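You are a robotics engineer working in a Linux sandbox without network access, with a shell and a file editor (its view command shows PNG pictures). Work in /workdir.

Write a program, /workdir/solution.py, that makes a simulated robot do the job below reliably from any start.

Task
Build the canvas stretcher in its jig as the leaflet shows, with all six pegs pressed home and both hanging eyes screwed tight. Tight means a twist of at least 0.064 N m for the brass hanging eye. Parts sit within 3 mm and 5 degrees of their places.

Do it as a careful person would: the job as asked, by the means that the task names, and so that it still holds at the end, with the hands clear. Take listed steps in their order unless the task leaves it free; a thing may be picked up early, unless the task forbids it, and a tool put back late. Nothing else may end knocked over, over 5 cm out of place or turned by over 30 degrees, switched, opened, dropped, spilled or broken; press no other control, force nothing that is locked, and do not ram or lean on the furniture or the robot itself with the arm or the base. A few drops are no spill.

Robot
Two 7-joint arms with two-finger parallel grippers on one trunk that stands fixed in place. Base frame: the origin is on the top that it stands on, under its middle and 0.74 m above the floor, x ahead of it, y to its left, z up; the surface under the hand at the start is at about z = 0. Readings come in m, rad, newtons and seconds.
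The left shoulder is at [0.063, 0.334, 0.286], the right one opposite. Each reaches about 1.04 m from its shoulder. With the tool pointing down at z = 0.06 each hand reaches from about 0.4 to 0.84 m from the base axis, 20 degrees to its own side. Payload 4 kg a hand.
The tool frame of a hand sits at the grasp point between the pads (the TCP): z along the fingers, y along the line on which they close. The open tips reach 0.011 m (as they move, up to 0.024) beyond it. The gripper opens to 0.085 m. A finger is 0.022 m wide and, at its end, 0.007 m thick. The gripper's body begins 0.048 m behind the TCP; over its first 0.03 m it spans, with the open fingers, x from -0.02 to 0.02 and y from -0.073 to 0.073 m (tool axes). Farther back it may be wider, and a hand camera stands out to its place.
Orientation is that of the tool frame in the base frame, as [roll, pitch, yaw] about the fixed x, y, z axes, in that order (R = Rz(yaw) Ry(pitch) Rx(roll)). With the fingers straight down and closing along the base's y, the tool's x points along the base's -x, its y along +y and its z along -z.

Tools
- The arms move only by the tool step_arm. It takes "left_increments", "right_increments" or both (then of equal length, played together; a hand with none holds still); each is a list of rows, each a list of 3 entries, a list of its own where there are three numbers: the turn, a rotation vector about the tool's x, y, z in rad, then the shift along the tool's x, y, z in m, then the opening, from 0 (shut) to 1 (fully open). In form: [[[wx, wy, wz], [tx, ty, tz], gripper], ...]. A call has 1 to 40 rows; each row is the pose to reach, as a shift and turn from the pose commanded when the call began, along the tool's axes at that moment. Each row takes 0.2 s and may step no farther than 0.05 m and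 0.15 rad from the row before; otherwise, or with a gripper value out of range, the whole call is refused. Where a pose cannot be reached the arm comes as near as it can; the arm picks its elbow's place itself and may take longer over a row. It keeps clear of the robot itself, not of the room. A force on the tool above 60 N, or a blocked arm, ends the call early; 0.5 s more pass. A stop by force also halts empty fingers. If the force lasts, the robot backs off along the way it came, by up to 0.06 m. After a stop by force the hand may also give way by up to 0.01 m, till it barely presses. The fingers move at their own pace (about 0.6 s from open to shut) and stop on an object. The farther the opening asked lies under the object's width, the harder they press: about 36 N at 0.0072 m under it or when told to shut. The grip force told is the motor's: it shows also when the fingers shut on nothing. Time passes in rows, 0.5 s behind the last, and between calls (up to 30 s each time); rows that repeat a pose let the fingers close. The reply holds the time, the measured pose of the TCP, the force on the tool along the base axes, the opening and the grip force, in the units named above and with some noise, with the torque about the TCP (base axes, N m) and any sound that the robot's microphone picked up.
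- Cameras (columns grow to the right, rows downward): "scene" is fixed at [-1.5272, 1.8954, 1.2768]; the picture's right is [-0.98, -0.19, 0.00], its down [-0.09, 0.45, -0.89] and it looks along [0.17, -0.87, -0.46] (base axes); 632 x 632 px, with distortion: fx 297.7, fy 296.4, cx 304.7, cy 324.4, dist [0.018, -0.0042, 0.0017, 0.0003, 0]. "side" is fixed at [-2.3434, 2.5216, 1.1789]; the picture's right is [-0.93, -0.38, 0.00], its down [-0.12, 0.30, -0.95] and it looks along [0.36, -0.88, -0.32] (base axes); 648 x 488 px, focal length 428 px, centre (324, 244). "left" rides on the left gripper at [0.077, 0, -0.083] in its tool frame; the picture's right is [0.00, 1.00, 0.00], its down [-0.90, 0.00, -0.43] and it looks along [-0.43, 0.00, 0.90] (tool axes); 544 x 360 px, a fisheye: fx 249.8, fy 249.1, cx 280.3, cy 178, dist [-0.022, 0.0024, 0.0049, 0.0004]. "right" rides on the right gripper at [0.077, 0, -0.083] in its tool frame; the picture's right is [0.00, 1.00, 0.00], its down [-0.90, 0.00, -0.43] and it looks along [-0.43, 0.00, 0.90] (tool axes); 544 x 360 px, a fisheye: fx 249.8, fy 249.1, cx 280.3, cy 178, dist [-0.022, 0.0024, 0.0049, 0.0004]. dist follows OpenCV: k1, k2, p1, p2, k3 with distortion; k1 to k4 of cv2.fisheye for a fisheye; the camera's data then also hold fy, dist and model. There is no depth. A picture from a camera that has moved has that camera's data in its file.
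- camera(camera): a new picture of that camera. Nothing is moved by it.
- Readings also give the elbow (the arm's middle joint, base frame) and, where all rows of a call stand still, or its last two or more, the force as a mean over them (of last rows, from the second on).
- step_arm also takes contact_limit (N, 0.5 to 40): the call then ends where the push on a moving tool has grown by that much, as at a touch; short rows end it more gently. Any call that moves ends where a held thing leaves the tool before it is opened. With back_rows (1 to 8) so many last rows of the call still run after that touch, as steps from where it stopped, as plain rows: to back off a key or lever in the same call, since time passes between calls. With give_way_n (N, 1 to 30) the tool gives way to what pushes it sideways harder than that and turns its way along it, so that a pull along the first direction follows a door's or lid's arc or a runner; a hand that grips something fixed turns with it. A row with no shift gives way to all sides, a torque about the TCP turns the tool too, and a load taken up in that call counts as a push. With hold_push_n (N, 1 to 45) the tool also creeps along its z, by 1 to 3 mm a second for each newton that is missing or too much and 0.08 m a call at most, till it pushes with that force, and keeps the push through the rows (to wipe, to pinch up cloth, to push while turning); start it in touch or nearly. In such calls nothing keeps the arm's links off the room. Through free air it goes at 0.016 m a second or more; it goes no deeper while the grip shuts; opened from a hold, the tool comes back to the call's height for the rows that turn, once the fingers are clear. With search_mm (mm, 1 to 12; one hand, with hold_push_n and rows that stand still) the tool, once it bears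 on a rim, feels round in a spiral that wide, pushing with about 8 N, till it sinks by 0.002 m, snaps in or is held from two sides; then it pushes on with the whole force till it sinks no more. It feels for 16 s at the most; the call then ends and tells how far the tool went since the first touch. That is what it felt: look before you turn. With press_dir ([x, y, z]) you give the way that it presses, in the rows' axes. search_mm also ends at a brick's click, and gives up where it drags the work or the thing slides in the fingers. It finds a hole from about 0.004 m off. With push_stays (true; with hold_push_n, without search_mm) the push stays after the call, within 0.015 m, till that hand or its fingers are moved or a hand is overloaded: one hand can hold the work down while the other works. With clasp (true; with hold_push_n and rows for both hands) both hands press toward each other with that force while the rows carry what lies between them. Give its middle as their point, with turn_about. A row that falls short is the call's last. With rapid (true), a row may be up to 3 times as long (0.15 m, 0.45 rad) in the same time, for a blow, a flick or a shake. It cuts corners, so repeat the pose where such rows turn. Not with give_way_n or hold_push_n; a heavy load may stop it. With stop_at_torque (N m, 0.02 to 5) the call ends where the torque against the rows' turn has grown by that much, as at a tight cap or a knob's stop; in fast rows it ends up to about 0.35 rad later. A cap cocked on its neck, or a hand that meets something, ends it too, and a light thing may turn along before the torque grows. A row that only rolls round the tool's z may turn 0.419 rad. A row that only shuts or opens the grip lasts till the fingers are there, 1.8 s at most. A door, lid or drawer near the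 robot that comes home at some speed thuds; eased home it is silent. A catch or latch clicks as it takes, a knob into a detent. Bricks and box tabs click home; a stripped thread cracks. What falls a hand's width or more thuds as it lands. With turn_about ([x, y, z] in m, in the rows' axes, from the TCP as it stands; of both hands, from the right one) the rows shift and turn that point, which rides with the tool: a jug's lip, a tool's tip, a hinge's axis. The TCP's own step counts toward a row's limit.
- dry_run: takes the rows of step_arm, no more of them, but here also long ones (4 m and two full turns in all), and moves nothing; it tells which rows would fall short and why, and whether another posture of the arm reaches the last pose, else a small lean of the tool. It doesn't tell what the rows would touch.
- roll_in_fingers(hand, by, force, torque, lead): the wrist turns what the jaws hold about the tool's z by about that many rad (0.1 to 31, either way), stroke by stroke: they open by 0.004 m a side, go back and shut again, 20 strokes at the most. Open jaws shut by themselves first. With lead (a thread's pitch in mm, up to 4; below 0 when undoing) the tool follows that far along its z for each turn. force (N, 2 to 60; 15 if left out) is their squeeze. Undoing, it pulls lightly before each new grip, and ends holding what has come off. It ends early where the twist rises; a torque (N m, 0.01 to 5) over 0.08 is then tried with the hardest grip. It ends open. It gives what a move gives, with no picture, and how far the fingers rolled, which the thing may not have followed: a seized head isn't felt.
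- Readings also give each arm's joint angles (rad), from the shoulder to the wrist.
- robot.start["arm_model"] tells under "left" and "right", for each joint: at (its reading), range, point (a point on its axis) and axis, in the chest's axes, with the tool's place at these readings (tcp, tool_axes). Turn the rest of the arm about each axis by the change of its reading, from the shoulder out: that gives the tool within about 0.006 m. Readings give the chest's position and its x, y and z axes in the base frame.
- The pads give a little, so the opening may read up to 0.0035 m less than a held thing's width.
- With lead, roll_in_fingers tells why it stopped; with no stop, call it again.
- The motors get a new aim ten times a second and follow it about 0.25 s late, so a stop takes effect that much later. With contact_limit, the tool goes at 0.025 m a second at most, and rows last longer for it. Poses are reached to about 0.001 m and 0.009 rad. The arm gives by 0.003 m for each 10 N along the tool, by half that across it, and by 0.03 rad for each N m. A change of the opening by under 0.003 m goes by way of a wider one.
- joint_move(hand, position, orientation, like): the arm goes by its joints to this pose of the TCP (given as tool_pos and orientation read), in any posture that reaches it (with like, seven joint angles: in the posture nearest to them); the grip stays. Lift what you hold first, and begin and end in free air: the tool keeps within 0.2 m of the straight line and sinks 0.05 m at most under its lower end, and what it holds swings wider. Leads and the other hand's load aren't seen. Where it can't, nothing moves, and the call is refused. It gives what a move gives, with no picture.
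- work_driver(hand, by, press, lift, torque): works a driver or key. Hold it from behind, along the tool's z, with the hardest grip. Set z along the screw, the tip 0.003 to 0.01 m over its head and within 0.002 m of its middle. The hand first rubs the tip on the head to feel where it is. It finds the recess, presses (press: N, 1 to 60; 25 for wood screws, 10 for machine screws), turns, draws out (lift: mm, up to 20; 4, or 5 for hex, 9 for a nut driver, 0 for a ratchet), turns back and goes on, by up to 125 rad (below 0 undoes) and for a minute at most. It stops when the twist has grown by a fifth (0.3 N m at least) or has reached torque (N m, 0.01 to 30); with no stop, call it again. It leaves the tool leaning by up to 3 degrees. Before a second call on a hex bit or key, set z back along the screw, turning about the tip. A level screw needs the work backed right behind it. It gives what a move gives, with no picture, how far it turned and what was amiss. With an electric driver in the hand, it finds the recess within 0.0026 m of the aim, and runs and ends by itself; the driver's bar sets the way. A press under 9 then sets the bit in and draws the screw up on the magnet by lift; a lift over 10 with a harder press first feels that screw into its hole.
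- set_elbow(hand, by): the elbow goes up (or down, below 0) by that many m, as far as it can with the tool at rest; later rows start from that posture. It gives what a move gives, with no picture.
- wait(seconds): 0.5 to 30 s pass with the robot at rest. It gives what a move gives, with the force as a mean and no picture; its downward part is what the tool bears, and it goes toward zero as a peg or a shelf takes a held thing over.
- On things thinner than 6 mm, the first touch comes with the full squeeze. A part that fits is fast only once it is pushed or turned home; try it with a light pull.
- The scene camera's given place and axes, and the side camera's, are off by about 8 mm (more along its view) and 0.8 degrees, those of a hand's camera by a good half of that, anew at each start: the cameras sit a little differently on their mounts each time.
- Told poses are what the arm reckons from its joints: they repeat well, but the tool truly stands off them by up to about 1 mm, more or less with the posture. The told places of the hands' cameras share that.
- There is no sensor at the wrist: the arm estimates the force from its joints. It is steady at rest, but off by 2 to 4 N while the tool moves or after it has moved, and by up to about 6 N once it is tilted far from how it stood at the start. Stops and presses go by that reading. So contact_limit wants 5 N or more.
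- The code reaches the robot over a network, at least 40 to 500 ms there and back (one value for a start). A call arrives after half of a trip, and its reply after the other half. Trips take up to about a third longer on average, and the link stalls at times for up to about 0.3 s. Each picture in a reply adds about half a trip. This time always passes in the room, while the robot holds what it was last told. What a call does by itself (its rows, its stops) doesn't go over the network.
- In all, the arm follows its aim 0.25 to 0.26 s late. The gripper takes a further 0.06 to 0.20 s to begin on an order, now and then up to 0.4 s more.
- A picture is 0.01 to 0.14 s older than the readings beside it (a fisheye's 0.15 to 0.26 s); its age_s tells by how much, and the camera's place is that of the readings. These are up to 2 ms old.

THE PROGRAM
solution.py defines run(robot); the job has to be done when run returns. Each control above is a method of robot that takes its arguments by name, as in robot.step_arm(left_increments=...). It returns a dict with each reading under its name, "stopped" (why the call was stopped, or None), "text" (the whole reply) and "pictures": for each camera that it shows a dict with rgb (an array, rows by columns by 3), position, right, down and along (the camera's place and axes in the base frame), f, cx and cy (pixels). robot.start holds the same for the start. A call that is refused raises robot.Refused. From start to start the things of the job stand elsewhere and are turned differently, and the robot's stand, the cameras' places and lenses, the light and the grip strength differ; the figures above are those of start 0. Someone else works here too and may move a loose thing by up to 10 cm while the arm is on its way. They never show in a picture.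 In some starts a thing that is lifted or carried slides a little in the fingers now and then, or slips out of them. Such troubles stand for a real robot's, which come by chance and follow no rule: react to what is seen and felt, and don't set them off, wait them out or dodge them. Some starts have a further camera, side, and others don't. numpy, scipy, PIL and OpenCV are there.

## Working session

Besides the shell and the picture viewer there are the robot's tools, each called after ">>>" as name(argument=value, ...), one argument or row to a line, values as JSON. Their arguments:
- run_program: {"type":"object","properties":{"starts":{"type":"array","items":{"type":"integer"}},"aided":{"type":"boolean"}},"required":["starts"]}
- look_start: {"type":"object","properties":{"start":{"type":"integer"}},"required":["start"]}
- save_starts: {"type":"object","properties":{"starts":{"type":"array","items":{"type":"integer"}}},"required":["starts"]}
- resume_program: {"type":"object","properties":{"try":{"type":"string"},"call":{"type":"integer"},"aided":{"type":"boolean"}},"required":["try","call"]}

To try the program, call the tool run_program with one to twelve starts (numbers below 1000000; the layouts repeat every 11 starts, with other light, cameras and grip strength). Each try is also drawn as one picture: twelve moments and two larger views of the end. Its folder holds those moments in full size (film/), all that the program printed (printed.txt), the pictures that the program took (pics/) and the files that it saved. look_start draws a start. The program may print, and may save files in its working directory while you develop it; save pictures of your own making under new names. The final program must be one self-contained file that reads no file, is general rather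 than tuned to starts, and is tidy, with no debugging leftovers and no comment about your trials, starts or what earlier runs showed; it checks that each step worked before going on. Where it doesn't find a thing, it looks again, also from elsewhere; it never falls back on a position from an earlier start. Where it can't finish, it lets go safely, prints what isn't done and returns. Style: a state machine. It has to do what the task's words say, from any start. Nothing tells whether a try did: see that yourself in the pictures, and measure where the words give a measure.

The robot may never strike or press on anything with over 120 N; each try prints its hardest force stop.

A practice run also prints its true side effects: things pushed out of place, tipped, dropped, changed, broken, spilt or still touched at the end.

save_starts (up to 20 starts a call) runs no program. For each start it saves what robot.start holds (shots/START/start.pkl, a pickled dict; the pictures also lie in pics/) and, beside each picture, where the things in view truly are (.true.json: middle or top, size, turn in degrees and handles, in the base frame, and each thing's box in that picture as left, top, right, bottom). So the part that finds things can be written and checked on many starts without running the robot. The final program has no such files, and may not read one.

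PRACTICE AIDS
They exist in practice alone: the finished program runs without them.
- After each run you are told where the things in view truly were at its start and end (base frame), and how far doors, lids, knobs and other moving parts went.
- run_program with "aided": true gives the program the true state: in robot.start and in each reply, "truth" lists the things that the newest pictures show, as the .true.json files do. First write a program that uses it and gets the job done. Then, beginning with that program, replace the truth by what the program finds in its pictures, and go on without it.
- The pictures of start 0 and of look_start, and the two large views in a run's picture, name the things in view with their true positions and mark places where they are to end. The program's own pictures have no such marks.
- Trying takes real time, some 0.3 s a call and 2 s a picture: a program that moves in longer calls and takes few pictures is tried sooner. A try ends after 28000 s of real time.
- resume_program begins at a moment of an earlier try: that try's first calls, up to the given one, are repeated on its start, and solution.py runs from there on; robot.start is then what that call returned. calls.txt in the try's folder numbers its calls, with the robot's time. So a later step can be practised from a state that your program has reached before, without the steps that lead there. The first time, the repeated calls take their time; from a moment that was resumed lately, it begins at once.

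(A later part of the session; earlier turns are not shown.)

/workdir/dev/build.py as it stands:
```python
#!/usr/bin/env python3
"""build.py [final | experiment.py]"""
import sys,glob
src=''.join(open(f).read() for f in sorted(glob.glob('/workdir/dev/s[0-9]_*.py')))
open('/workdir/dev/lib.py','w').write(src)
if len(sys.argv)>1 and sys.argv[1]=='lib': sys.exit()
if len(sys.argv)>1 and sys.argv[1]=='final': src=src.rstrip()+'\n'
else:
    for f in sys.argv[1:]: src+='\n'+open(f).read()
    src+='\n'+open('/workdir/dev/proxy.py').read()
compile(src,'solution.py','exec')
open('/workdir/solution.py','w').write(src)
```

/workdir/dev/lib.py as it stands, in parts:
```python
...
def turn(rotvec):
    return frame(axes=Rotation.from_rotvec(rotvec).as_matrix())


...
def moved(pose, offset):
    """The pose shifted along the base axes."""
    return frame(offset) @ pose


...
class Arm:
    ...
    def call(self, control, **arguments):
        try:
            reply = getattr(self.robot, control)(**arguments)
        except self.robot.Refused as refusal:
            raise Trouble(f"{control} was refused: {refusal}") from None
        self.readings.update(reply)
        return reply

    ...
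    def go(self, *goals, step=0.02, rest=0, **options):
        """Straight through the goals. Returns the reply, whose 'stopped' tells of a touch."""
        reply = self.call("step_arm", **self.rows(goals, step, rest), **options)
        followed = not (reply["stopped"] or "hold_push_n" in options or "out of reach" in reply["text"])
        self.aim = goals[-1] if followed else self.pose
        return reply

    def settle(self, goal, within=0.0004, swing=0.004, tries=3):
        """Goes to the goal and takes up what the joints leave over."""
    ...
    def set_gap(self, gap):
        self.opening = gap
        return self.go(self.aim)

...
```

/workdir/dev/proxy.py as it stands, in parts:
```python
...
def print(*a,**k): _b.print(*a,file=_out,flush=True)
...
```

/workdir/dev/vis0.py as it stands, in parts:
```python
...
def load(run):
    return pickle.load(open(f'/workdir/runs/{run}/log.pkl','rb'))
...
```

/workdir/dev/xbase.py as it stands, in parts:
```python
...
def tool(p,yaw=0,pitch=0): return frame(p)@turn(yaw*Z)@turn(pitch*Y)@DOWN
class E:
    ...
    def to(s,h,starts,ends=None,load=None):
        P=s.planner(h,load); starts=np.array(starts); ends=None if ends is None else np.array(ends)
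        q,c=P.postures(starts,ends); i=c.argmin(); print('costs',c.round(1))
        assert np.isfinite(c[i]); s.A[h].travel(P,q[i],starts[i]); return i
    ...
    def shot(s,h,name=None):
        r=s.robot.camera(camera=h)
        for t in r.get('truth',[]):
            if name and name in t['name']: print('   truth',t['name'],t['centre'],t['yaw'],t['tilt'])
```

```bash
cd /workdir; cat dev/xbase.py dev/x1.py dev/x2.py; cat dev/vis0.py dev/cal0.py dev/mont.py
```

```text
DOWN=frame(axes=np.diag([-1.,1,-1]))
def tool(p,yaw=0,pitch=0): return frame(p)@turn(yaw*Z)@turn(pitch*Y)@DOWN
class E:
    def __init__(s,robot):
        s.robot=robot; rd=dict(robot.start); s.A={h:Arm(robot,h,rd) for h in('left','right')}
        s.boxes=[slab(level(0.4965,-0.06,0)@turn(30.5*DEG*Y),(0,0.2),(-0.21,0.21),(0,0.31)),slab(level(.303,-.06,0),(-.132,.132),(-.17,.17),(0,.035)),
           slab(np.eye(4),(0.48,1),(-2,2),(0.62,0.7)),slab(np.eye(4),(0.71,1),(-2,2),(0,1))]
    def planner(s,h,load=None): return Planner(s.A[h],s.A['left' if h=='right' else 'right'],s.boxes,s.A[h].gap,load)
    def to(s,h,starts,ends=None,load=None):
        P=s.planner(h,load); starts=np.array(starts); ends=None if ends is None else np.array(ends)
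        q,c=P.postures(starts,ends); i=c.argmin(); print('costs',c.round(1))
        assert np.isfinite(c[i]); s.A[h].travel(P,q[i],starts[i]); return i
    def park(s,h): s.to(h,[tool([0.25,0.55 if h=='left' else -0.62,0.2],y) for y in np.arange(-3,3,0.5)])
    def shot(s,h,name=None):
        r=s.robot.camera(camera=h)
        for t in r.get('truth',[]):
            if name and name in t['name']: print('   truth',t['name'],t['centre'],t['yaw'],t['tilt'])
def run(robot):
    e=E(robot); D=np.radians
    def bar(h,c,z0,yaw,L,w,off,t,tyaw,dz=0.004):
        a=e.A[h]; B=level(*c,z0,yaw)
        G=[B@turn(k*Z)@tool([off,0,dz+tip_reach(w)]) for k in (0,np.pi)]
        a.set_gap(w+0.018)
        i=e.to(h,[moved(g,0.05*Z) for g in G],G); a.settle(G[i]); a.set_gap(0); a.go(moved(G[i],0.05*Z))
        held=inverse(G[i])@B
        load=np.c_[apply(held,grid(np.linspace(-L/2,L/2,12),[0],[0.009])),np.full(12,0.018)]
        G=[level(*t,0.017,tyaw+k)@inverse(held) for k in (0,np.pi)]
        i=e.to(h,[moved(g,0.045*Z) for g in G],G,load); g=G[i]; print('goal',g[:3,3].round(4))
        a.settle(moved(g,0.012*Z)); print(rotvec_of((a.pose@inverse(g))[:3,:3]).round(4)); e.shot(h)
        a.go(moved(a.aim,-0.018*Z),step=0.002,contact_limit=6)
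        if a.pose[2,3]>g[2,3]+0.002: a.go(a.aim,rest=2,hold_push_n=10,search_mm=3)
        a.set_gap(w+0.012); a.go(moved(g,0.08*Z)); e.shot(h,'bar')
    h='left'
    bar(h,(0.3,0.3),0.006,D(1),.305,0.032,0.025,(0.303-0.0985,-0.06),D(-90))
    bar(h,(0.496,0.398),0.0,D(-9),.305,0.032,0.025,(0.303+0.0985,-0.06),D(-90))
    bar(h,(0.303,0.172),0.006,D(1),.229,0.024,0.0,(0.303,-0.06),D(0))
    e.park(h)
    h='right'
    bar(h,(0.303,-0.288),0.006,0,.229,0.032,0.03,(0.303,-0.06+0.1365),0)
    bar(h,(0.303,-0.35),0.006,0,.229,0.032,0.03,(0.303,-0.06-0.1365),0)
    e.A[h].set_gap(0.085); e.to(h,[tool([0.33,-0.06,0.2],y,0.43) for y in (0,np.pi)]); e.shot(h,'r')
def grasp_pose(point,axis,tilt,gap,flip=False,corner=None):
    """lying part: axis toward tip; tool leans back by tilt; low corner at point"""
    y=unit(np.cross(Z,axis)); z=-Z*np.cos(tilt)+unit(axis*[1,1,0])*np.sin(tilt)
    T=along([0,0,0],z,-y if flip else y)
    c=apply(T,[[s*0.011,0,tip_reach(gap)] for s in(-1,1)]); c=c[c[:,2].argmin()]
    return moved(T,point-c)
def run(robot):
    e=E(robot); D=np.radians; h='right'; a=e.A[h]; TOP=0.035
    def insert(held,xy,depth,load=None):
        G=[level(*xy,TOP,k)@inverse(held) for k in np.arange(0,6.2,0.5)]
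        i=e.to(h,[moved(g,0.025*Z) for g in G],G); g=G[i]; print('goal',g[:3,3].round(4))
        a.settle(moved(g,0.002*Z)); e.shot(h,'peg' if depth>0.0135 or depth<0.007 else 'eye')
        a.go(moved(a.aim,-(depth+0.002)*Z),step=0.002,contact_limit=6); print('depth',g[2,3]-a.pose[2,3])
        return g
    a.set_gap(0.035)
    # upright peg, tilted grasp
    P=level(0.439,-0.48,0)
    G=[frame([0.439,-0.48,0.023])@tool([0,0,0],y,s*0.6)@frame([0,0,-0.019]) for y,s in ((1.57,1),(-1.57,-1),(1.57,-1),(-1.57,1))]
    i=e.to(h,[g@frame([0,0,-0.05]) for g in G],G); a.settle(G[i]); a.set_gap(0); a.go(moved(G[i],0.05*Z))
    g=insert(inverse(G[i])@P,(0.4015,-0.06),0.010); a.set_gap(0.03); a.go(a.aim@frame([0,0,-0.04])); e.shot(h,'peg')
    a.set_gap(0); G=[tool([0.4015,-0.06,TOP+0.0285+0.024],y) for y in (0,1.57,3.14,-1.57)]
    i=e.to(h,[moved(g,0.02*Z) for g in G],G); a.go(moved(G[i],-0.02*Z),step=0.002,contact_limit=6); print('depth',G[i][2,3]-a.pose[2,3])
    for k in range(8):
        a.go(moved(a.aim,-0.0015*Z),rest=3); print('depth',G[i][2,3]-a.pose[2,3])
    a.go(moved(G[i],0.04*Z)); a.set_gap(0.035); e.shot(h,'peg')
    # eye
    ax=unit([-np.sin(D(12)),-np.cos(D(12)),0]); ax3=unit(ax+Z*np.tan(D(7))); ring=np.array([0.477,-0.406,0.004])-0.008*ax3
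    Ey=along(ring+0.027*ax3,-ax3,np.cross(Z,ax))
    G=[grasp_pose(ring*[1,1,0]+[0,0,0.0003],ax,D(48),0.022,f) for f in (0,1)]
    i=e.to(h,[g@frame([0,0,-0.05]) for g in G],G); e.shot(h); a.go(moved(G[i],0.004*Z)); a.settle(G[i]); a.set_gap(0); print('gripped'); a.go(moved(G[i],0.05*Z)); e.shot(h,'eye')
    g=insert(inverse(G[i])@Ey,(0.303,-0.1965),0.008); e.shot(h,'eye')
    a.set_gap(0.035); a.go(a.aim@frame([0,0,-0.04])); e.shot(h,'eye')
import numpy as np, cv2, pickle
from scipy.spatial.transform import Rotation as Rot
from scipy.optimize import least_squares
def Rof(o): return Rot.from_euler('xyz',o).as_matrix()
class View:
    def __init__(s,pic,fix=np.zeros(6)):
        s.pic=pic; s.rgb=pic.get('rgb')
        s.f=np.array([pic['f'],pic.get('fy',pic['f'])]); s.c=np.array([pic['cx'],pic['cy']])
        s.k=np.array(pic.get('dist',np.zeros(5))); s.fish=pic.get('model')=='fisheye'
        R=np.array([pic['right'],pic['down'],pic['along']]).T
        u,_,vt=np.linalg.svd(R); s.R0=u@vt; s.p0=np.array(pic['position'])
        s.set(fix)
    def set(s,fix):
        s.R=s.R0@Rot.from_rotvec(fix[3:]).as_matrix(); s.p=s.p0+s.R0@fix[:3]; return s
    def project(s,P):
        c=(np.asarray(P)-s.p)@s.R
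        if s.fish:
            r=np.hypot(c[...,0],c[...,1])+1e-12; th=np.arctan2(r,c[...,2]); t2=th*th;k=s.k
            d=th*(1+t2*(k[0]+t2*(k[1]+t2*(k[2]+t2*k[3]))))
            return c[...,:2]*(d/r)[...,None]*s.f+s.c
        x,y=c[...,0]/c[...,2],c[...,1]/c[...,2]; r2=x*x+y*y;k=s.k
        g=1+k[0]*r2+k[1]*r2*r2
        return np.stack([x*g+2*k[2]*x*y+k[3]*(r2+2*x*x),y*g+k[2]*(r2+2*y*y)+2*k[3]*x*y],-1)*s.f+s.c
    def ray(s,uv):
        n=(np.asarray(uv,float)-s.c)/s.f
        if s.fish:
            d=np.hypot(n[...,0],n[...,1])+1e-12; th=d.copy();k=s.k
            for _ in range(8):
                t2=th*th; th=d/(1+t2*(k[0]+t2*(k[1]+t2*(k[2]+t2*k[3]))))
            c=np.concatenate([n*(np.sin(th)/d)[...,None],np.cos(th)[...,None]],-1)
        else:
            u=cv2.undistortPoints(n.reshape(-1,1,2),np.eye(3),s.k).reshape(n.shape)
            c=np.concatenate([u,np.ones(u.shape[:-1]+(1,))],-1); c/=np.linalg.norm(c,axis=-1,keepdims=True)
        return c@s.R.T
    def at(s,uv,z):
        r=s.ray(uv); return s.p+r*((z-s.p[2])/r[...,2])[...,None]
    def top(s,lo,hi,z,res,img=None):
        xs=np.arange(lo[0],hi[0],res); ys=np.arange(lo[1],hi[1],res)
        P=np.stack([*np.meshgrid(xs,ys,indexing='ij'),np.full((len(xs),len(ys)),z)],-1)
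        uv=s.project(P).astype(np.float32)
        return cv2.remap(s.rgb if img is None else img,uv[...,0],uv[...,1],cv2.INTER_CUBIC if img is None else cv2.INTER_NEAREST)
def tri(views,uvs):
    A=np.zeros((3,3));b=np.zeros(3)
    for v,uv in zip(views,uvs):
        r=v.ray(uv);M=np.eye(3)-np.outer(r,r);A+=M;b+=M@v.p
    return np.linalg.solve(A,b)
def load(run):
    return pickle.load(open(f'/workdir/runs/{run}/log.pkl','rb'))
def shots(log,h):
    return [(r['pictures'][h],r.get('state')) for n,k,r in log if n=='camera' and k['camera']==h]
def plane_img(v,o,ax_u,ax_v,ru,rv,res,ticks=0.01):
    us=np.arange(ru[0],ru[1]-1e-9,res); vs=np.arange(rv[0],rv[1]-1e-9,res)
    P=np.array(o)+us[None,:,None]*np.array(ax_u)+vs[:,None,None]*np.array(ax_v)
    uv=v.project(P).astype(np.float32); im=cv2.remap(v.rgb,uv[...,0],uv[...,1],cv2.INTER_CUBIC)
    im=(255*(im/255.)**0.7).astype(np.uint8)
    for t in np.arange(np.ceil(ru[0]/ticks)*ticks,ru[1],ticks):
        i=int(round((t-ru[0])/res)); cv2.line(im,(i,0),(i,8),(255,0,0)); cv2.putText(im,'%d'%round(t*1e3),(i-8,20),0,0.33,(255,255,0))
    for t in np.arange(np.ceil(rv[0]/ticks)*ticks,rv[1],ticks):
        i=int(round((t-rv[0])/res)); cv2.line(im,(0,i),(8,i),(255,0,0)); cv2.putText(im,'%d'%round(t*1e3),(10,i+4),0,0.33,(255,255,0))
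    return im
def tile(ims,cols,path='/tmp/m.png'):
    h=max(i.shape[0] for i in ims); w=max(i.shape[1] for i in ims)
    W=np.zeros((h*((len(ims)+cols-1)//cols),w*cols,3),np.uint8)
    for k,i in enumerate(ims):
        if i.ndim==2: i=np.dstack([i]*3)
        W[k//cols*h:k//cols*h+i.shape[0],k%cols*w:k%cols*w+i.shape[1]]=i
    cv2.imwrite(path,W[...,::-1])
import sys; sys.path.insert(0,'/workdir/dev')
from vis0 import *
import time
def finger_mask(shape):
    m=np.full(shape[:2],255,np.uint8)
    m[205:,:215]=0; m[205:,345:]=0; m[325:]=0
    yy,xx=np.mgrid[:shape[0],:shape[1]]
    m[np.hypot(xx-280,yy-178)>255]=0
    m[:2]=0;m[:,-2:]=0
    return m
def tracks(views,c,half=0.22,res=0.001):
    lo,hi=np.array(c)-half,np.array(c)+half
    T=[];M=[]
    for v in views:
        g=cv2.cvtColor(v.rgb,cv2.COLOR_RGB2GRAY).astype(np.float32)
        t=np.log(np.maximum(v.top(lo,hi,0.008,res,None).astype(np.float32).mean(2),0)+20)
        t=cv2.GaussianBlur(t,(0,0),1.0)-cv2.GaussianBlur(t,(0,0),8)
        T.append(np.clip(128+300*t,0,255).astype(np.uint8))
        M.append(cv2.erode(v.top(lo,hi,0.008,res,finger_mask(v.rgb.shape)),np.ones((21,21),np.uint8)))
    obs=[]
    p0=cv2.goodFeaturesToTrack(T[0],400,0.01,8,mask=M[0],blockSize=7)
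    out=np.full((len(views),len(p0),2),np.nan)
    def topix(v,p): return v.project(np.c_[lo[0]+p[:,1]*res,lo[1]+p[:,0]*res,np.full(len(p),0.008)])
    out[0]=topix(views[0],p0[:,0])
    for i in range(1,len(views)):
        p1,ok,_=cv2.calcOpticalFlowPyrLK(T[0],T[i],p0,None,winSize=(15,15),maxLevel=2)
        pb,ok2,_=cv2.calcOpticalFlowPyrLK(T[i],T[0],p1,None,winSize=(15,15),maxLevel=2)
        ij=np.clip(p1[:,0].round().astype(int),0,T[0].shape[0]-1)
        good=(ok[:,0]&ok2[:,0]).astype(bool)&(np.linalg.norm(pb-p0,axis=2)[:,0]<0.5)&(M[i][ij[:,1],ij[:,0]]>0)
        out[i,good]=topix(views[i],p1[good,0])
    return out,T
def solve(views,uv,verbose=True):
    keep=(~np.isnan(uv[...,0])).sum(0)>=3; uv=uv[:,keep]; seen=~np.isnan(uv[...,0])
    rays=np.array([v.set(np.zeros(6)).ray(np.nan_to_num(u))@v.R for v,u in zip(views,uv)])
    def pts(fix,w):
        d=np.array([r@v.set(fix).R.T for v,r in zip(views,rays)]); p=np.array([v.p for v in views])
        M=(np.eye(3)-d[...,None]*d[...,None,:])*w[...,None,None]
        X=np.linalg.solve(M.sum(0)+1e-9*np.eye(3),np.einsum('vnij,vj->ni',M,p)[...,None])[...,0]
        e=X-p[:,None]; e/=np.linalg.norm(e,axis=-1,keepdims=True)
        return X,(e-d)*250
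    w=seen*1.0; fix=np.zeros(6)
    for sc in (3,1.5,0.7,0.5,0.5):
        r=least_squares(lambda f:(pts(f,w)[1]*np.sqrt(w)[...,None]).ravel(),fix,x_scale=0.001,max_nfev=5)
        fix=r.x; X,e=pts(fix,w); en=np.linalg.norm(e,axis=-1)
        w=seen/(1+(en/sc)**2)**2
    return fix,X,en,seen,w
if __name__=='__main__':
  for run in sys.argv[1:]:
    L=load(run)
    for h,c in (('left',[0.36,0.12]),('right',[0.38,-0.42])):
        t=time.time()
        V=[View(p) for p,s in shots(L,h)[:6]]
        uv,T=tracks(V,c)
        fix,X,en,seen,w=solve(V,uv)
        print(run,h,'n',seen.sum(1),'fix mm',(fix[:3]*1e3).round(2),'deg',np.degrees(fix[3:]).round(2),'med',[round(float(np.median(e[s])),2) for e,s in zip(en,seen)],round(time.time()-t,1))
        g=w.sum(0)>2; hist,ed=np.histogram(X[g,2]*1e3,np.arange(-5,30,1.0)); print('   ',hist)
        for sub in ([0,1,2,3],[0,3,4,5],[0,1,3,4]):
            f=solve([V[i] for i in sub],uv[sub])[0]; print('     ',sub,(f[:3]*1e3).round(2),np.degrees(f[3:]).round(2))
  cv2.imwrite('/tmp/m.png',np.vstack([np.hstack(T[:3]),np.hstack(T[3:])]))
#!/usr/bin/env python3
"""mont.py out cols scale rot files..."""
import sys
from PIL import Image, ImageDraw
out,cols,scale,rot=sys.argv[1],int(sys.argv[2]),float(sys.argv[3]),int(sys.argv[4])
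fs=sys.argv[5:]
ims=[Image.open(f).convert('RGB') for f in fs]
ims=[i.rotate(rot,expand=True).resize((int(i.rotate(rot,expand=True).width*scale),int(i.rotate(rot,expand=True).height*scale)),Image.LANCZOS) for i in ims]
w=max(i.width for i in ims);h=max(i.height for i in ims)
W=Image.new('RGB',(w*cols,h*((len(ims)+cols-1)//cols)))
for k,i in enumerate(ims):
    ImageDraw.Draw(i).text((2,2),'/'.join(fs[k].split('/')[-3::2]),fill=(255,255,0))
    W.paste(i,(w*(k%cols),h*(k//cols)))
W.save(out)
```

```bash
cd /workdir; ls runs/008_start0 runs/008_start0/pics | head -60; cat runs/008_start0/out.txt | tail -30; cat shots/0/pics/000_right.true.json | head -60
```

```text
runs/008_start0:
calls.txt
film
film.png
log.pkl
out.txt
pics
printed.txt
solution.py

runs/008_start0/pics:
122_right.json
122_right.png
138_right.json
138_right.png
142_right.json
142_right.png
159_right.json
159_right.png
162_right.json
162_right.png
171_right.json
171_right.png
179_right.json
179_right.png
181_right.json
181_right.png
184_right.json
184_right.png
  #38 step_arm r  t 244.4 [0.4812, -0.3884, 0.0247] F [0.8, -0.9, -0.6] M [-0.02, 0.03, 0.14] gap 0.0348 0.0
  #39 step_arm r  t 245.8 [0.4798, -0.3886, 0.0237] F [0.1, -1.3, -0.3] M [-0.02, -0.14, 0.19] gap 0.0348 0.1
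  #40 step_arm r  t 247.2 [0.4806, -0.3871, 0.0238] F [0.5, -0.9, -0.9] M [-0.04, -0.03, 0.08] gap 0.0348 0.0
  #41 step_arm r  t 249.1 [0.4809, -0.3873, 0.0244] F [1.6, -0.4, -0.1] M [-0.06, 0.01, 0.14] gap 0.022 35.5
gripped
  #42 step_arm r  t 250.7 [0.4803, -0.3879, 0.0743] F [-0.7, -1.3, -2.4] M [-0.28, -0.16, 0.15] gap 0.022 35.9
  #43 camera r pic 4
   truth brass hanging eye [0.476, -0.406, 0.054] 168.0 97
costs [0.8 0.8 0.9 0.9 0.9 1.2 inf inf inf inf 0.9 0.7 0.8]
  #44 joint_move r  t 255.9 [0.3727, -0.2711, 0.1398] F [0.0, 0.9, -2.3] M [-0.29, 0.19, 0.34] gap 0.022 35.8
  #45 joint_move r  t 258.7 [0.3189, -0.2125, 0.0949] F [-0.6, 0.4, -3.2] M [-0.03, 0.13, 0.32] gap 0.022 35.5
goal [ 0.3189 -0.2123  0.0696]
  #46 step_arm r  t 260.3 [0.3183, -0.2125, 0.0712] F [-1.1, 1.1, -2.8] M [-0.01, 0.15, 0.35] gap 0.022 35.7
  #47 step_arm r  t 261.7 [0.3195, -0.2125, 0.0712] F [-1.7, 1.6, -3.2] M [-0.07, 0.15, 0.26] gap 0.022 35.9
  #48 step_arm r  t 263.1 [0.3185, -0.2128, 0.0723] F [-1.2, 2.3, -3.3] M [-0.08, 0.17, 0.37] gap 0.022 35.5
  #49 step_arm r  t 264.6 [0.3194, -0.2118, 0.0719] F [-0.8, 0.9, -2.9] M [-0.06, 0.21, 0.32] gap 0.022 35.7
  #50 camera r pic 5
   truth brass hanging eye [0.303, -0.196, 0.056] -133.0 1
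   truth brass hanging eye [0.157, -0.25, 0.004] -17.0 97
  #51 step_arm r {'contact_limit': 6} t 267.5 [0.3194, -0.212, 0.0616] F [-1.4, 0.8, -1.8] M [-0.16, 0.18, 0.38] gap 0.022 36.2
depth 0.007967957155509756
  #52 camera r pic 6
   truth brass hanging eye [0.303, -0.196, 0.046] -133.0 1
   truth brass hanging eye [0.157, -0.25, 0.004] -17.0 97
  #53 step_arm r  t 269.6 [0.3195, -0.212, 0.0617] F [-1.2, 0.7, -1.5] M [-0.12, 0.18, 0.33] gap 0.0355 0.0
  #54 step_arm r  t 271.0 [0.3401, -0.2329, 0.0881] F [-1.6, 1.4, -2.6] M [-0.08, 0.02, 0.14] gap 0.0355 0.0
  #55 camera r pic 7
   truth brass hanging eye [0.303, -0.196, 0.046] -133.0 0
   truth brass hanging eye [0.157, -0.25, 0.004] -17.0 97
real time 78 cpu 1
{"time_s": 0.0, "things": [{"name": "long stretcher bar", "centre": [0.3, 0.3, 0.015], "size": [0.305, 0.032, 0.018], "yaw": 1.0, "tilt": 0, "foot_top_z": [0.006, 0.024]}, {"name": "long stretcher bar", "centre": [0.496, 0.398, 0.009], "size": [0.305, 0.032, 0.018], "yaw": 171.0, "tilt": 0, "foot_top_z": [0.0, 0.018], "box": [553, 180, 560, 202]}, {"name": "narrow cross brace", "centre": [0.303, 0.172, 0.015], "size": [0.229, 0.024, 0.018], "yaw": 1.0, "tilt": 0, "foot_top_z": [0.006, 0.024], "box": [544, 99, 558, 139]}, {"name": "short stretcher bar", "centre": [0.303, -0.288, 0.015], "size": [0.229, 0.032, 0.018], "yaw": 0.0, "tilt": 0, "foot_top_z": [0.006, 0.024], "box": [376, -40, 471, 121]}, {"name": "short stretcher bar", "centre": [0.303, -0.35, 0.015], "size": [0.229, 0.032, 0.018], "yaw": 0.0, "tilt": 0, "foot_top_z": [0.006, 0.024], "box": [348, -45, 433, 115]}, {"name": "wooden peg", "centre": [0.09, -0.511, 0.014], "size": [0.016, 0.016, 0.028], "yaw": 125.0, "tilt": 0, "foot_top_z": [0.0, 0.029], "box": [265, -101, 278, -90]}, {"name": "wooden peg",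 "centre": [0.3, -0.52, 0.014], "size": [0.016, 0.016, 0.028], "yaw": -136.0, "tilt": 0, "foot_top_z": [0.0, 0.029], "box": [259, 15, 271, 28]}, {"name": "wooden peg", "centre": [0.539, -0.311, 0.014], "size": [0.016, 0.016, 0.028], "yaw": 165.0, "tilt": 0, "foot_top_z": [0.0, 0.029], "box": [388, 177, 401, 190]}, {"name": "wooden peg", "centre": [0.439, -0.48, 0.014], "size": [0.016, 0.016, 0.028], "yaw": -91.0, "tilt": 0, "foot_top_z": [0.0, 0.029], "box": [289, 115, 302, 128]}, {"name": "wooden peg", "centre": [0.478, -0.482, 0.008], "size": [0.016, 0.016, 0.028], "yaw": 97.0, "tilt": 90, "foot_top_z": [-0.003, 0.019], "box": [287, 134, 299, 155]}, {"name": "wooden peg", "centre": [0.48, -0.545, 0.014], "size": [0.016, 0.016, 0.028], "yaw": -2.0, "tilt": 0, "foot_top_z": [0.0, 0.029], "box": [244, 142, 256, 156]}, {"name": "brass hanging eye", "centre": [0.477, -0.406, 0.004], "size": [0.022, 0.01, 0.038], "yaw": 168.0, "tilt": 97, "foot_top_z": [-0.003, 0.012], "box": [332, 137, 354, 151]}, {"name": "brass hanging eye", "centre": [0.157, -0.25, 0.004], "size": [0.022, 0.01, 0.038], "yaw": -17.0, "tilt": 97, "foot_top_z": [-0.003, 0.012], "box": [427, -42, 448, -23]}, {"name": "stretcher jig", "centre": [0.303, -0.06, 0.013], "size": [0.34, 0.264, 0.025], "yaw": -90.0, "tilt": 0, "foot_top_z": [0.0, 0.025], "box": [399, -43, 559, 145]}, {"name": "stretcher leaflet", "centre": [0.593, -0.06, 0.133], "size": [0.42, 0.193, 0.265], "yaw": -90.0, "tilt": 0, "foot_top_z": [0.0, 0.265], "box": [374, 155, 560, 364]}, {"name": "peg board", "centre": [0.303, -0.385, 0.013], "size": [0.25, 0.26, 0.026], "yaw": -90.0, "tilt": 0, "foot_top_z": [0.0, 0.026], "box": [270, -54, 473, 128]}]}
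```

View /workdir/start0/pics/000_right.png

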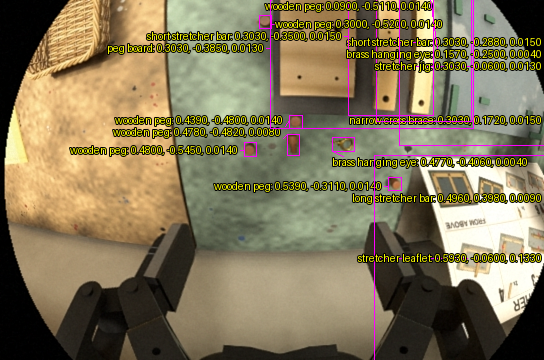

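```bash
cd /workdir; tail -5 runs/008_start0/calls.txt; cat runs/008_start0/printed.txt | tail; cat > dev/x3.py <<'EOF'
def run(robot):
    e=E(robot); D=np.radians; h='right'; a=e.A[h]; TOP=0.035
    c=np.array([0.303,-0.1965,TOP-0.008+0.027])
    # ring plane contains truth x axis (yaw -133); close across the ring's thickness
    G=[tool(c+[0,0,0.024-0.006],D(-133)+k) for k in (0,np.pi)]
    a.set_gap(0.03)
    i=e.to(h,[moved(g,0.04*Z) for g in G],G); e.shot(h,'eye'); a.settle(G[i]); e.shot(h,'eye')
    for k in range(6):
        r=robot.roll_in_fingers(hand=h,by=3.14,torque=0.08,lead=1.2); a.readings.update(r); e.shot(h,'eye')
EOF
python3 dev/build.py dev/xbase.py dev/x3.py
```

```text
146 267.5 s step_arm
147 268.0 s camera
148 269.6 s step_arm
149 271.0 s step_arm
150 271.4 s camera
```

>>> resume_program(
  try="008_start0",
  call=150,
  aided=true,
)

```text
start 0: the program ran to its end; ended at 446 s after 20 calls; force stops 0; side effects: none; picture: runs/009_start0/film.png
truly, at the start (base frame, m): long stretcher bar middle [0.3, 0.3, 0.015], turned 1.0 degrees; long stretcher bar middle [0.496, 0.398, 0.009], turned 171.0 degrees; narrow cross brace middle [0.303, 0.172, 0.015], turned 1.0 degrees; short stretcher bar middle [0.303, -0.288, 0.015], turned 0.0 degrees; short stretcher bar middle [0.303, -0.35, 0.015], turned 0.0 degrees; wooden peg middle [0.09, -0.511, 0.014], turned 125.0 degrees; wooden peg middle [0.3, -0.52, 0.014], turned -136.0 degrees; wooden peg middle [0.539, -0.311, 0.014], turned 165.0 degrees; wooden peg middle [0.439, -0.48, 0.014], turned -91.0 degrees; wooden peg middle [0.478, -0.482, 0.008], turned 97.0 degrees; wooden peg middle [0.48, -0.545, 0.014], turned -2.0 degrees; brass hanging eye middle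 [0.477, -0.406, 0.004], turned 168.0 degrees; brass hanging eye middle [0.157, -0.25, 0.004], turned -17.0 degrees; stretcher jig middle [0.303, -0.06, 0.013], turned -90.0 degrees; stretcher leaflet middle [0.593, -0.06, 0.133], turned -90.0 degrees; peg board middle [0.303, -0.385, 0.013], turned -90.0 degrees
truly, at the end (base frame, m): long stretcher bar middle [0.204, -0.06, 0.026], turned -90.0 degrees; long stretcher bar middle [0.402, -0.06, 0.026], turned 90.0 degrees; narrow cross brace middle [0.303, -0.06, 0.026], turned 0.0 degrees; short stretcher bar middle [0.303, 0.077, 0.026], turned 180.0 degrees; short stretcher bar middle [0.303, -0.196, 0.026], turned 0.0 degrees; wooden peg middle [0.3, -0.52, 0.014], turned -136.0 degrees; wooden peg middle [0.402, -0.06, 0.033], turned -63.0 degrees; wooden peg middle [0.48, -0.545, 0.014], turned -2.0 degrees; brass hanging eye middle [0.303, -0.196, 0.045], turned -14.0 degrees; brass hanging eye middle [0.157, -0.25, 0.004], turned -17.0 degrees; stretcher jig middle [0.303, -0.06, 0.013], turned -90.0 degrees; peg board middle [0.303, -0.385, 0.013], turned -90.0 degrees; stretcher leaflet middle [0.593, -0.06, 0.133], turned -90.0 degrees; bar board middle [0.302, 0.236, 0.003], turned -89.0 degrees
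```

```bash
cd /workdir; cat runs/009_start0/out.txt; python3 dev/mont.py /tmp/m.png 3 0.9 0 runs/009_start0/pics/*_right.png
```

```text
  #1 step_arm r  t 273.1 [0.34, -0.2329, 0.088] F [-1.4, 0.9, -2.9] M [-0.03, 0.11, 0.13] gap 0.0304 0.0
costs [0.5 1.1]
  #2 joint_move r  t 276.0 [0.3031, -0.1967, 0.1119] F [-1.2, 1.3, -0.4] M [-0.1, -0.24, 0.11] gap 0.0304 0.0
  #3 camera r pic 0
   truth brass hanging eye [0.303, -0.196, 0.046] -133.0 0
  #4 step_arm r  t 278.5 [0.303, -0.1964, 0.0718] F [-2.7, -0.1, -0.7] M [-0.05, -0.36, 0.17] gap 0.0304 0.0
  #5 step_arm r  t 279.9 [0.3033, -0.1964, 0.0718] F [-3.7, -0.1, -1.5] M [-0.06, -0.53, 0.14] gap 0.0304 0.0
  #6 step_arm r  t 281.4 [0.3025, -0.1971, 0.0719] F [-2.5, -0.3, -0.2] M [-0.08, -0.43, 0.2] gap 0.0304 0.0
  #7 step_arm r  t 282.9 [0.3032, -0.1964, 0.072] F [-2.4, -0.4, -0.7] M [0.02, -0.33, 0.2] gap 0.0304 0.0
  #8 camera r pic 1
   truth brass hanging eye [0.303, -0.196, 0.046] -133.0 0
  #9 roll_in_fingers r {'by': 3.14, 'torque': 0.08, 'lead': 1.2} t 293.4 [0.304, -0.195, 0.0717] F [0.0, 0.5, -1.4] M [-0.21, -0.03, 0.15] gap 0.0127 0.0
     >> fingers rolled: 3.142
     >> strokes: 2
  #10 camera r pic 2
   truth brass hanging eye [0.302, -0.197, 0.045] 47.0 0
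   truth brass hanging eye [0.157, -0.25, 0.004] -17.0 97
  #11 roll_in_fingers r {'by': 3.14, 'torque': 0.08, 'lead': 1.2} t 318.8 [0.3048, -0.1951, 0.0715] F [-1.5, 0.8, -0.1] M [-0.13, -0.13, 0.25] gap 0.0127 0.1
     >> fingers rolled: 3.142
     >> strokes: 2
  #12 camera r pic 3
   truth brass hanging eye [0.304, -0.196, 0.045] -13.0 0
   truth brass hanging eye [0.157, -0.25, 0.004] -17.0 97
  #13 roll_in_fingers r {'by': 3.14, 'torque': 0.08, 'lead': 1.2} t 350.1 [0.3042, -0.1951, 0.07] F [-1.7, 0.5, -0.5] M [-0.13, -0.2, 0.04] gap 0.0127 0.0
     >> fingers rolled: 3.142
     >> strokes: 3
  #14 camera r pic 4
   truth brass hanging eye [0.304, -0.196, 0.045] -13.0 0
   truth brass hanging eye [0.157, -0.25, 0.004] -17.0 97
  #15 roll_in_fingers r {'by': 3.14, 'torque': 0.08, 'lead': 1.2} t 381.9 [0.304, -0.1949, 0.069] F [-1.9, -0.5, -1.8] M [0.08, -0.27, 0.11] gap 0.0127 0.1
     >> fingers rolled: 3.142
     >> strokes: 3
  #16 camera r pic 5
   truth brass hanging eye [0.303, -0.196, 0.045] -13.0 0
   truth brass hanging eye [0.157, -0.25, 0.004] -17.0 97
  #17 roll_in_fingers r {'by': 3.14, 'torque': 0.08, 'lead': 1.2} t 413.4 [0.3045, -0.1959, 0.0679] F [-1.1, 1.2, -1.6] M [-0.24, -0.16, 0.07] gap 0.0127 0.1
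     >> fingers rolled: 3.142
     >> strokes: 3
  #18 camera r pic 6
   truth brass hanging eye [0.304, -0.196, 0.045] -13.0 0
   truth brass hanging eye [0.157, -0.25, 0.004] -17.0 97
  #19 roll_in_fingers r {'by': 3.14, 'torque': 0.08, 'lead': 1.2} t 445.4 [0.3048, -0.1953, 0.0674] F [-0.8, 0.2, -1.3] M [-0.12, -0.13, 0.27] gap 0.0127 0.0
     >> fingers rolled: 3.142
     >> strokes: 3
  #20 camera r pic 7
   truth brass hanging eye [0.303, -0.196, 0.045] -14.0 0
   truth brass hanging eye [0.157, -0.25, 0.004] -17.0 97
real time 281 cpu 1
```

View /tmp/m.png

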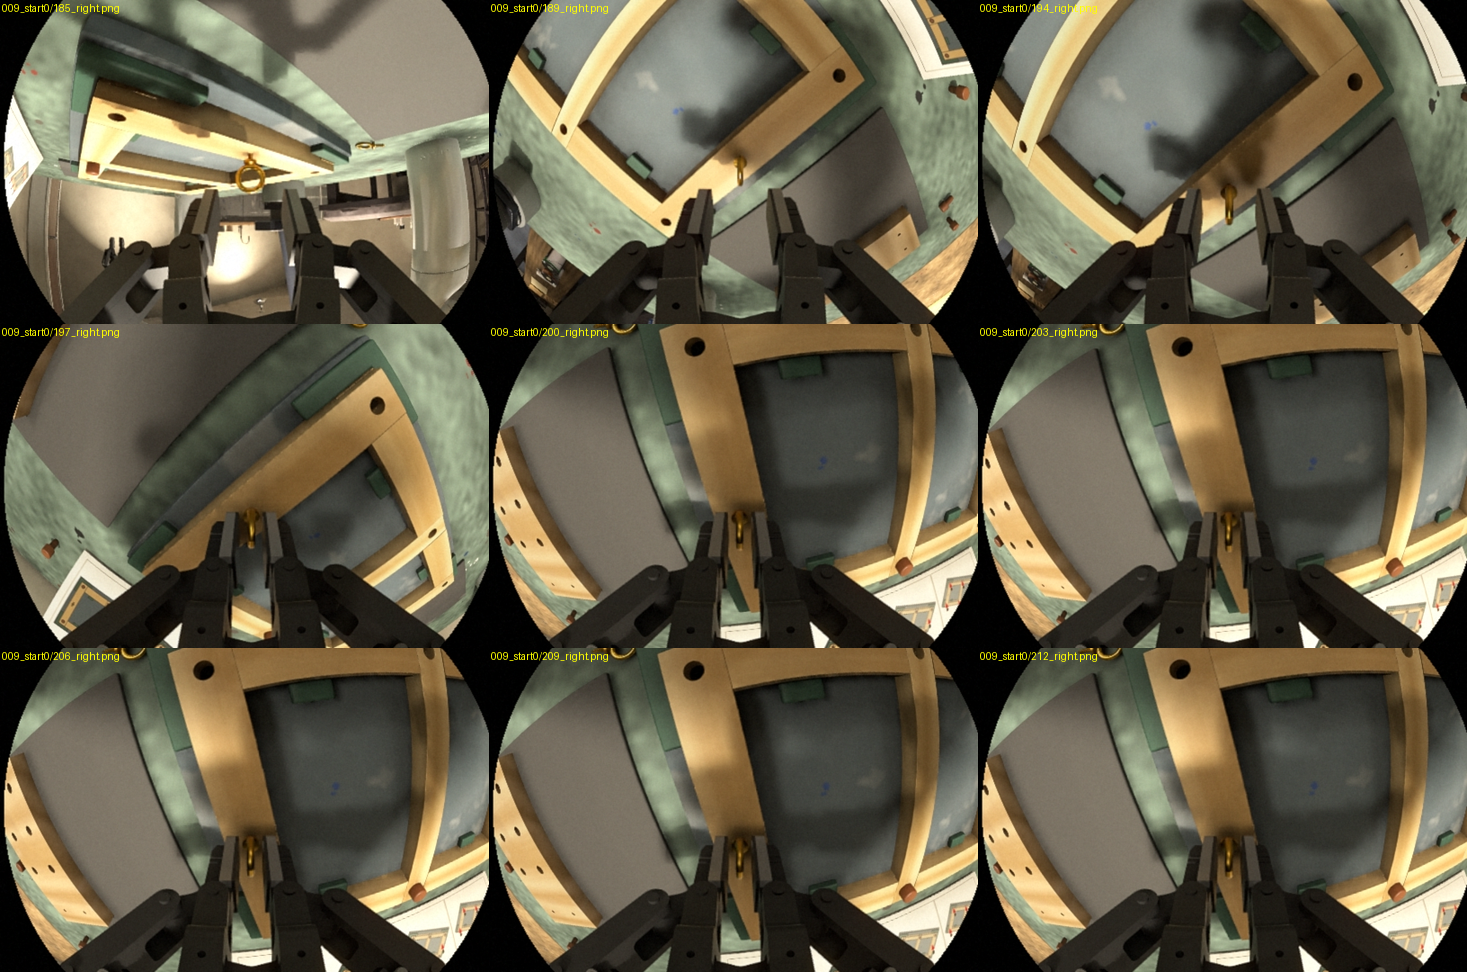

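```bash
cd /workdir; python3 -c "
import pickle,numpy as np
L=pickle.load(open('runs/009_start0/log.pkl','rb'))
for n,k,r in L:
    if 'right_joint angles' in r: print(n,r['time_s'],r['right_joint angles'],r['right_orientation'],r['right_moment'])
print(L[9][2]['text'])
print(L[9][2].keys())
print(L[0][2].get('arm_model',{}).get('right',{}).get('range'))
"
```

```text
start 271.4 [-0.524, 0.925, -0.571, 1.834, -0.133, 1.131, -0.688] [-3.138, 0.855, -0.782] [-0.06, 0.04, 0.14]
step_arm 273.1 [-0.524, 0.927, -0.571, 1.834, -0.133, 1.129, -0.688] [-3.138, 0.857, -0.782] [-0.03, 0.11, 0.13]
joint_move 276.0 [-0.065, 0.365, -0.698, 2.302, 0.419, 0.595, -0.131] [-3.14, 0.0, 0.822] [-0.1, -0.24, 0.11]
step_arm 278.5 [0.068, 0.466, -0.552, 2.353, 0.564, 0.449, -0.269] [-3.138, 0.002, 0.821] [-0.05, -0.36, 0.17]
step_arm 279.9 [0.075, 0.463, -0.543, 2.36, 0.572, 0.436, -0.278] [-3.141, -0.005, 0.82] [-0.06, -0.53, 0.14]
step_arm 281.4 [0.082, 0.463, -0.543, 2.356, 0.571, 0.447, -0.281] [3.138, 0.004, 0.818] [-0.08, -0.43, 0.2]
step_arm 282.9 [0.082, 0.463, -0.543, 2.354, 0.569, 0.449, -0.281] [3.138, 0.004, 0.82] [0.02, -0.33, 0.2]
roll_in_fingers 293.4 [0.908, 0.426, 0.525, 2.382, -0.515, 0.435, -2.269] [3.141, 0.001, -2.321] [-0.21, -0.03, 0.15]
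roll_in_fingers 318.8 [1.173, 0.524, 0.911, 2.386, -0.815, 0.574, -2.971] [3.141, -0.002, 2.918] [-0.13, -0.13, 0.25]
roll_in_fingers 350.1 [1.206, 0.545, 0.953, 2.389, -0.85, 0.59, -2.941] [-3.136, 0.002, 2.911] [-0.13, -0.2, 0.04]
roll_in_fingers 381.9 [1.215, 0.56, 0.974, 2.388, -0.869, 0.609, -2.92] [-3.136, -0.003, 2.909] [0.08, -0.27, 0.11]
roll_in_fingers 413.4 [1.211, 0.571, 0.986, 2.384, -0.883, 0.625, -2.896] [-3.136, -0.01, 2.909] [-0.24, -0.16, 0.07]
roll_in_fingers 445.4 [1.22, 0.576, 0.995, 2.388, -0.899, 0.625, -2.887] [-3.138, -0.005, 2.905] [-0.12, -0.13, 0.27]
time_s: 293.4
left_tool_pos: [0.2503, 0.5502, 0.2001]
left_orientation: [3.138, -0.002, 1.14]
left_ft_force: [0.0, -0.9, 1.5]
left_mean force: [0.3, -0.69, 1.34]
left_moment: [0.31, 0.04, -0.06]
left_finger_gap: 0.0359
left_grip_force: 0.0
left_joint angles: [1.059, -0.38, 1.656, 2.166, 0.457, 0.988, -0.798]
left_elbow: [-0.0029, 0.4669, 0.679]
right_tool_pos: [0.304, -0.195, 0.0717]
right_orientation: [3.141, 0.001, -2.321]
right_ft_force: [0.0, 0.5, -1.4]
right_mean force: [-0.58, 0.55, -1.59]
right_moment: [-0.21, -0.03, 0.15]
right_finger_gap: 0.0127
right_grip_force: 0.0
right_joint angles: [0.908, 0.426, 0.525, 2.382, -0.515, 0.435, -2.269]
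right_elbow: [0.174, -0.1951, 0.6681]
chest position: [0.0, 0.0, 0.2857]
chest axes: [[1.0, 0.0, 0.0], [0.0, 1.0, 0.0], [0.0, 0.0, 1.0]]
fingers rolled: 3.142
strokes: 2
dict_keys(['stopped', 'text', 'time_s', 'left_tool_pos', 'left_orientation', 'left_ft_force', 'left_mean force', 'left_moment', 'left_finger_gap', 'left_grip_force', 'left_joint angles', 'left_elbow', 'right_tool_pos', 'right_orientation', 'right_ft_force', 'right_mean force', 'right_moment', 'right_finger_gap', 'right_grip_force', 'right_joint angles', 'right_elbow', 'chest position', 'chest axes', 'fingers rolled', 'strokes', 'truth', 'pictures'])
[[-3.05433, 3.05433], [-2.19911, 2.19911], [-3.05433, 3.05433], [0.03491, 2.53073], [-3.05433, 3.05433], [-2.04204, 2.04204], [-3.05433, 3.05433]]
```

```bash
cd /workdir; cat > dev/x3.py <<'EOF'
def run(robot):
    e=E(robot); D=np.radians; h='right'; a=e.A[h]; TOP=0.035
    c=np.array([0.303,-0.1965,TOP-0.008+0.027])
    G=[tool(c+[0,0,0.024-0.006],D(-133)+k) for k in (0,np.pi)]
    a.set_gap(0.032)
    i=e.to(h,[moved(g,0.04*Z) for g in G],G); g=G[i]; a.settle(g)
    for k in range(12):
        a.go(*[g@turn(-t*Z) for t in (0,1,2)][::1 if k==0 else -1][:1]) if False else None
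        r=robot.roll_in_fingers(hand=h,by=3.1416,torque=0.08,lead=1.5); a.readings.update(r); e.shot(h,'brass'); print(a.posture, r['stopped'])
        if 'rolled: 3.14' not in r['text']: break
        g=moved(g,-0.00075*Z); a.aim=a.pose; a.set_gap(0.034)
        rows=[[[0,0,-np.pi*j/8],[0,0,0],0.4] for j in range(1,9)]
        a.call('step_arm',right_increments=rows); a.aim=a.pose; a.settle(g); print(a.posture)
EOF
python3 dev/build.py dev/xbase.py dev/x3.py
```

```text
(no output)
```

>>> resume_program(
  try="008_start0",
  call=150,
  aided=true,
)

```text
start 0: the program ran to its end; ended at 433 s after 54 calls; force stops 0; side effects: none; picture: runs/010_start0/film.png
truly, at the start (base frame, m): long stretcher bar middle [0.3, 0.3, 0.015], turned 1.0 degrees; long stretcher bar middle [0.496, 0.398, 0.009], turned 171.0 degrees; narrow cross brace middle [0.303, 0.172, 0.015], turned 1.0 degrees; short stretcher bar middle [0.303, -0.288, 0.015], turned 0.0 degrees; short stretcher bar middle [0.303, -0.35, 0.015], turned 0.0 degrees; wooden peg middle [0.09, -0.511, 0.014], turned 125.0 degrees; wooden peg middle [0.3, -0.52, 0.014], turned -136.0 degrees; wooden peg middle [0.539, -0.311, 0.014], turned 165.0 degrees; wooden peg middle [0.439, -0.48, 0.014], turned -91.0 degrees; wooden peg middle [0.478, -0.482, 0.008], turned 97.0 degrees; wooden peg middle [0.48, -0.545, 0.014], turned -2.0 degrees; brass hanging eye middle [0.477, -0.406, 0.004], turned 168.0 degrees; brass hanging eye middle [0.157, -0.25, 0.004], turned -17.0 degrees; stretcher jig middle [0.303, -0.06, 0.013], turned -90.0 degrees; stretcher leaflet middle [0.593, -0.06, 0.133], turned -90.0 degrees; peg board middle [0.303, -0.385, 0.013], turned -90.0 degrees
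truly, at the end (base frame, m): long stretcher bar middle [0.204, -0.06, 0.026], turned -90.0 degrees; long stretcher bar middle [0.401, -0.06, 0.026], turned 90.0 degrees; narrow cross brace middle [0.303, -0.06, 0.026], turned 0.0 degrees; short stretcher bar middle [0.303, 0.077, 0.026], turned -180.0 degrees; short stretcher bar middle [0.303, -0.196, 0.026], turned 0.0 degrees; wooden peg middle [0.539, -0.311, 0.014], turned 165.0 degrees; wooden peg middle [0.401, -0.06, 0.033], turned -63.0 degrees; wooden peg middle [0.478, -0.482, 0.008], turned 97.0 degrees; wooden peg middle [0.48, -0.545, 0.014], turned -2.0 degrees; brass hanging eye middle [0.303, -0.196, 0.041], turned -134.0 degrees; stretcher jig middle [0.303, -0.06, 0.013], turned -90.0 degrees; peg board middle [0.303, -0.385, 0.013], turned -90.0 degrees; stretcher leaflet middle [0.593, -0.06, 0.133], turned -90.0 degrees; bar board middle [0.302, 0.236, 0.003], turned -89.0 degrees
```

```bash
cd /workdir; cat runs/010_start0/out.txt | grep -v "0.157, -0.25" | cut -c1-200 | grep -v "step_arm"
```

```text
costs [0.5 1.1]
  #2 joint_move r  t 276.2 [0.3029, -0.1967, 0.112] F [-0.7, 1.0, -1.2] M [-0.02, -0.2, 0.09] gap 0.0325 0.1
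  #7 roll_in_fingers r {'by': 3.1416, 'torque': 0.08, 'lead': 1.5} t 292.1 [0.304, -0.1958, 0.0723] F [-0.5, -0.1, -0.6] M [-0.06, -0.05, 0.08] gap 0.0127 0.0
     >> fingers rolled: 3.142
     >> strokes: 2
  #8 camera r pic 0
   truth brass hanging eye [0.302, -0.197, 0.045] 47.0 0
[ 0.906  0.424  0.525  2.381 -0.508  0.438 -2.267] None
[ 0.129  0.45  -0.473  2.356  0.496  0.428 -0.201]
  #13 roll_in_fingers r {'by': 3.1416, 'torque': 0.08, 'lead': 1.5} t 310.4 [0.3033, -0.196, 0.0708] F [-3.1, 1.0, -0.7] M [-0.22, -0.41, 0.24] gap 0.0127 0.0
     >> fingers rolled: 3.142
     >> strokes: 2
  #14 camera r pic 1
   truth brass hanging eye [0.302, -0.197, 0.044] -133.0 0
[ 0.942  0.438  0.578  2.386 -0.569  0.447 -2.21 ] None
[ 0.14   0.452 -0.464  2.358  0.503  0.422 -0.208]
  #21 roll_in_fingers r {'by': 3.1416, 'torque': 0.08, 'lead': 1.5} t 331.9 [0.3027, -0.1961, 0.0693] F [-1.7, 1.2, -1.4] M [-0.26, -0.15, 0.18] gap 0.0127 0.2
     >> fingers rolled: 3.142
     >> strokes: 2
  #22 camera r pic 2
   truth brass hanging eye [0.302, -0.197, 0.043] 47.0 0
[ 0.942  0.442  0.578  2.389 -0.581  0.442 -2.194] None
[ 0.131  0.457 -0.475  2.356  0.508  0.426 -0.209]
  #29 roll_in_fingers r {'by': 3.1416, 'torque': 0.08, 'lead': 1.5} t 352.8 [0.3024, -0.1967, 0.069] F [-0.5, -0.2, -0.4] M [-0.02, -0.13, 0.25] gap 0.0127 0.0
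     >> fingers rolled: 3.142
     >> strokes: 2
  #30 camera r pic 3
   truth brass hanging eye [0.302, -0.197, 0.043] -133.0 0
[ 0.934  0.442  0.574  2.391 -0.586  0.442 -2.185] None
[ 0.164  0.45  -0.435  2.361  0.483  0.41  -0.19 ]
  #37 roll_in_fingers r {'by': 3.1416, 'torque': 0.08, 'lead': 1.5} t 373.4 [0.303, -0.1969, 0.0682] F [-1.6, 1.0, -1.9] M [-0.14, -0.34, 0.07] gap 0.0127 0.2
     >> fingers rolled: 3.142
     >> strokes: 2
  #38 camera r pic 4
   truth brass hanging eye [0.302, -0.197, 0.042] 47.0 0
[ 0.942  0.447  0.588  2.393 -0.611  0.442 -2.164] None
[ 0.148  0.459 -0.449  2.356  0.49   0.415 -0.19 ]
  #45 roll_in_fingers r {'by': 3.1416, 'torque': 0.08, 'lead': 1.5} t 408.1 [0.3034, -0.1955, 0.0664] F [-1.0, 1.2, -0.9] M [-0.29, -0.05, 0.18] gap 0.0329 0.0
     >> fingers rolled: 3.142
     >> strokes: 3
  #46 camera r pic 5
   truth brass hanging eye [0.302, -0.197, 0.041] -104.0 0
[ 0.801  0.428  0.398  2.389 -0.456  0.389 -1.826] None
[ 0.276  0.435 -0.293  2.365  0.351  0.38  -0.045]
  #53 roll_in_fingers r {'by': 3.1416, 'torque': 0.08, 'lead': 1.5} t 431.9 [0.3027, -0.197, 0.067] F [-1.6, 0.2, -0.8] M [-0.26, -0.12, 0.08] gap 0.0127 0.0
     >> fingers rolled: 0.035
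     >> strokes: 2
     >> stopped: the twist at the wrist rose to the torque asked for
  #54 camera r pic 6
   truth brass hanging eye [0.303, -0.196, 0.041] -134.0 0
[ 0.278  0.435 -0.286  2.365  0.335  0.38  -0.059] the twist at the wrist rose to the torque asked for
real time 142 cpu 1
```

```bash
cd /workdir; sed -n 190,204p runs/010_start0/calls.txt; python3 -c "
import pickle,numpy as np
L=pickle.load(open('runs/010_start0/log.pkl','rb'))
print([t for t in L[-1][2]['truth'] if 'eye' in t['name']])
for i in (44,45,52,53): print(L[i][0],L[i][2]['right_orientation'],L[i][2]['time_s'])
"
cat > dev/x3.py <<'EOF'
def run(robot):
    e=E(robot); D=np.radians; h='right'; a=e.A[h]; TOP=0.035
    def roll(**k):
        r=robot.roll_in_fingers(hand=h,**k); a.readings.update(r); print('   yaw',np.degrees(r['right_orientation'][2]).round(1)); e.shot(h,'brass'); return r
    roll(by=1.5,torque=0.03,lead=1.6)
    for tq in (0.02,0.03,0.04,0.05,0.064,0.08,0.08,0.1,0.13,0.16,0.2,0.26,0.35,0.5):
        r=roll(by=0.7,torque=tq,lead=1.6,force=30)
        if 'crack' in r['text']: break
EOF
python3 dev/build.py dev/xbase.py dev/x3.py
```

```text
190 379.1 s step_arm
191 380.5 s step_arm
192 382.0 s step_arm
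193 383.3 s step_arm
194 384.7 s step_arm
195 408.1 s roll_in_fingers
196 408.5 s camera
197 410.5 s step_arm
198 413.7 s step_arm
199 415.8 s step_arm
200 417.5 s step_arm
201 418.8 s step_arm
202 420.3 s step_arm
203 431.9 s roll_in_fingers
204 432.4 s camera
[{'name': 'brass hanging eye', 'centre': [0.303, -0.196, 0.041], 'size': [0.022, 0.01, 0.038], 'yaw': -134.0, 'tilt': 0, 'foot_top_z': [0.022, 0.06]}]
step_arm [-3.138, 0.005, 0.82] 384.7
roll_in_fingers [3.14, 0.007, -1.813] 408.1
step_arm [3.137, 0.004, 0.825] 420.3
roll_in_fingers [3.14, 0.005, 0.793] 431.9
```

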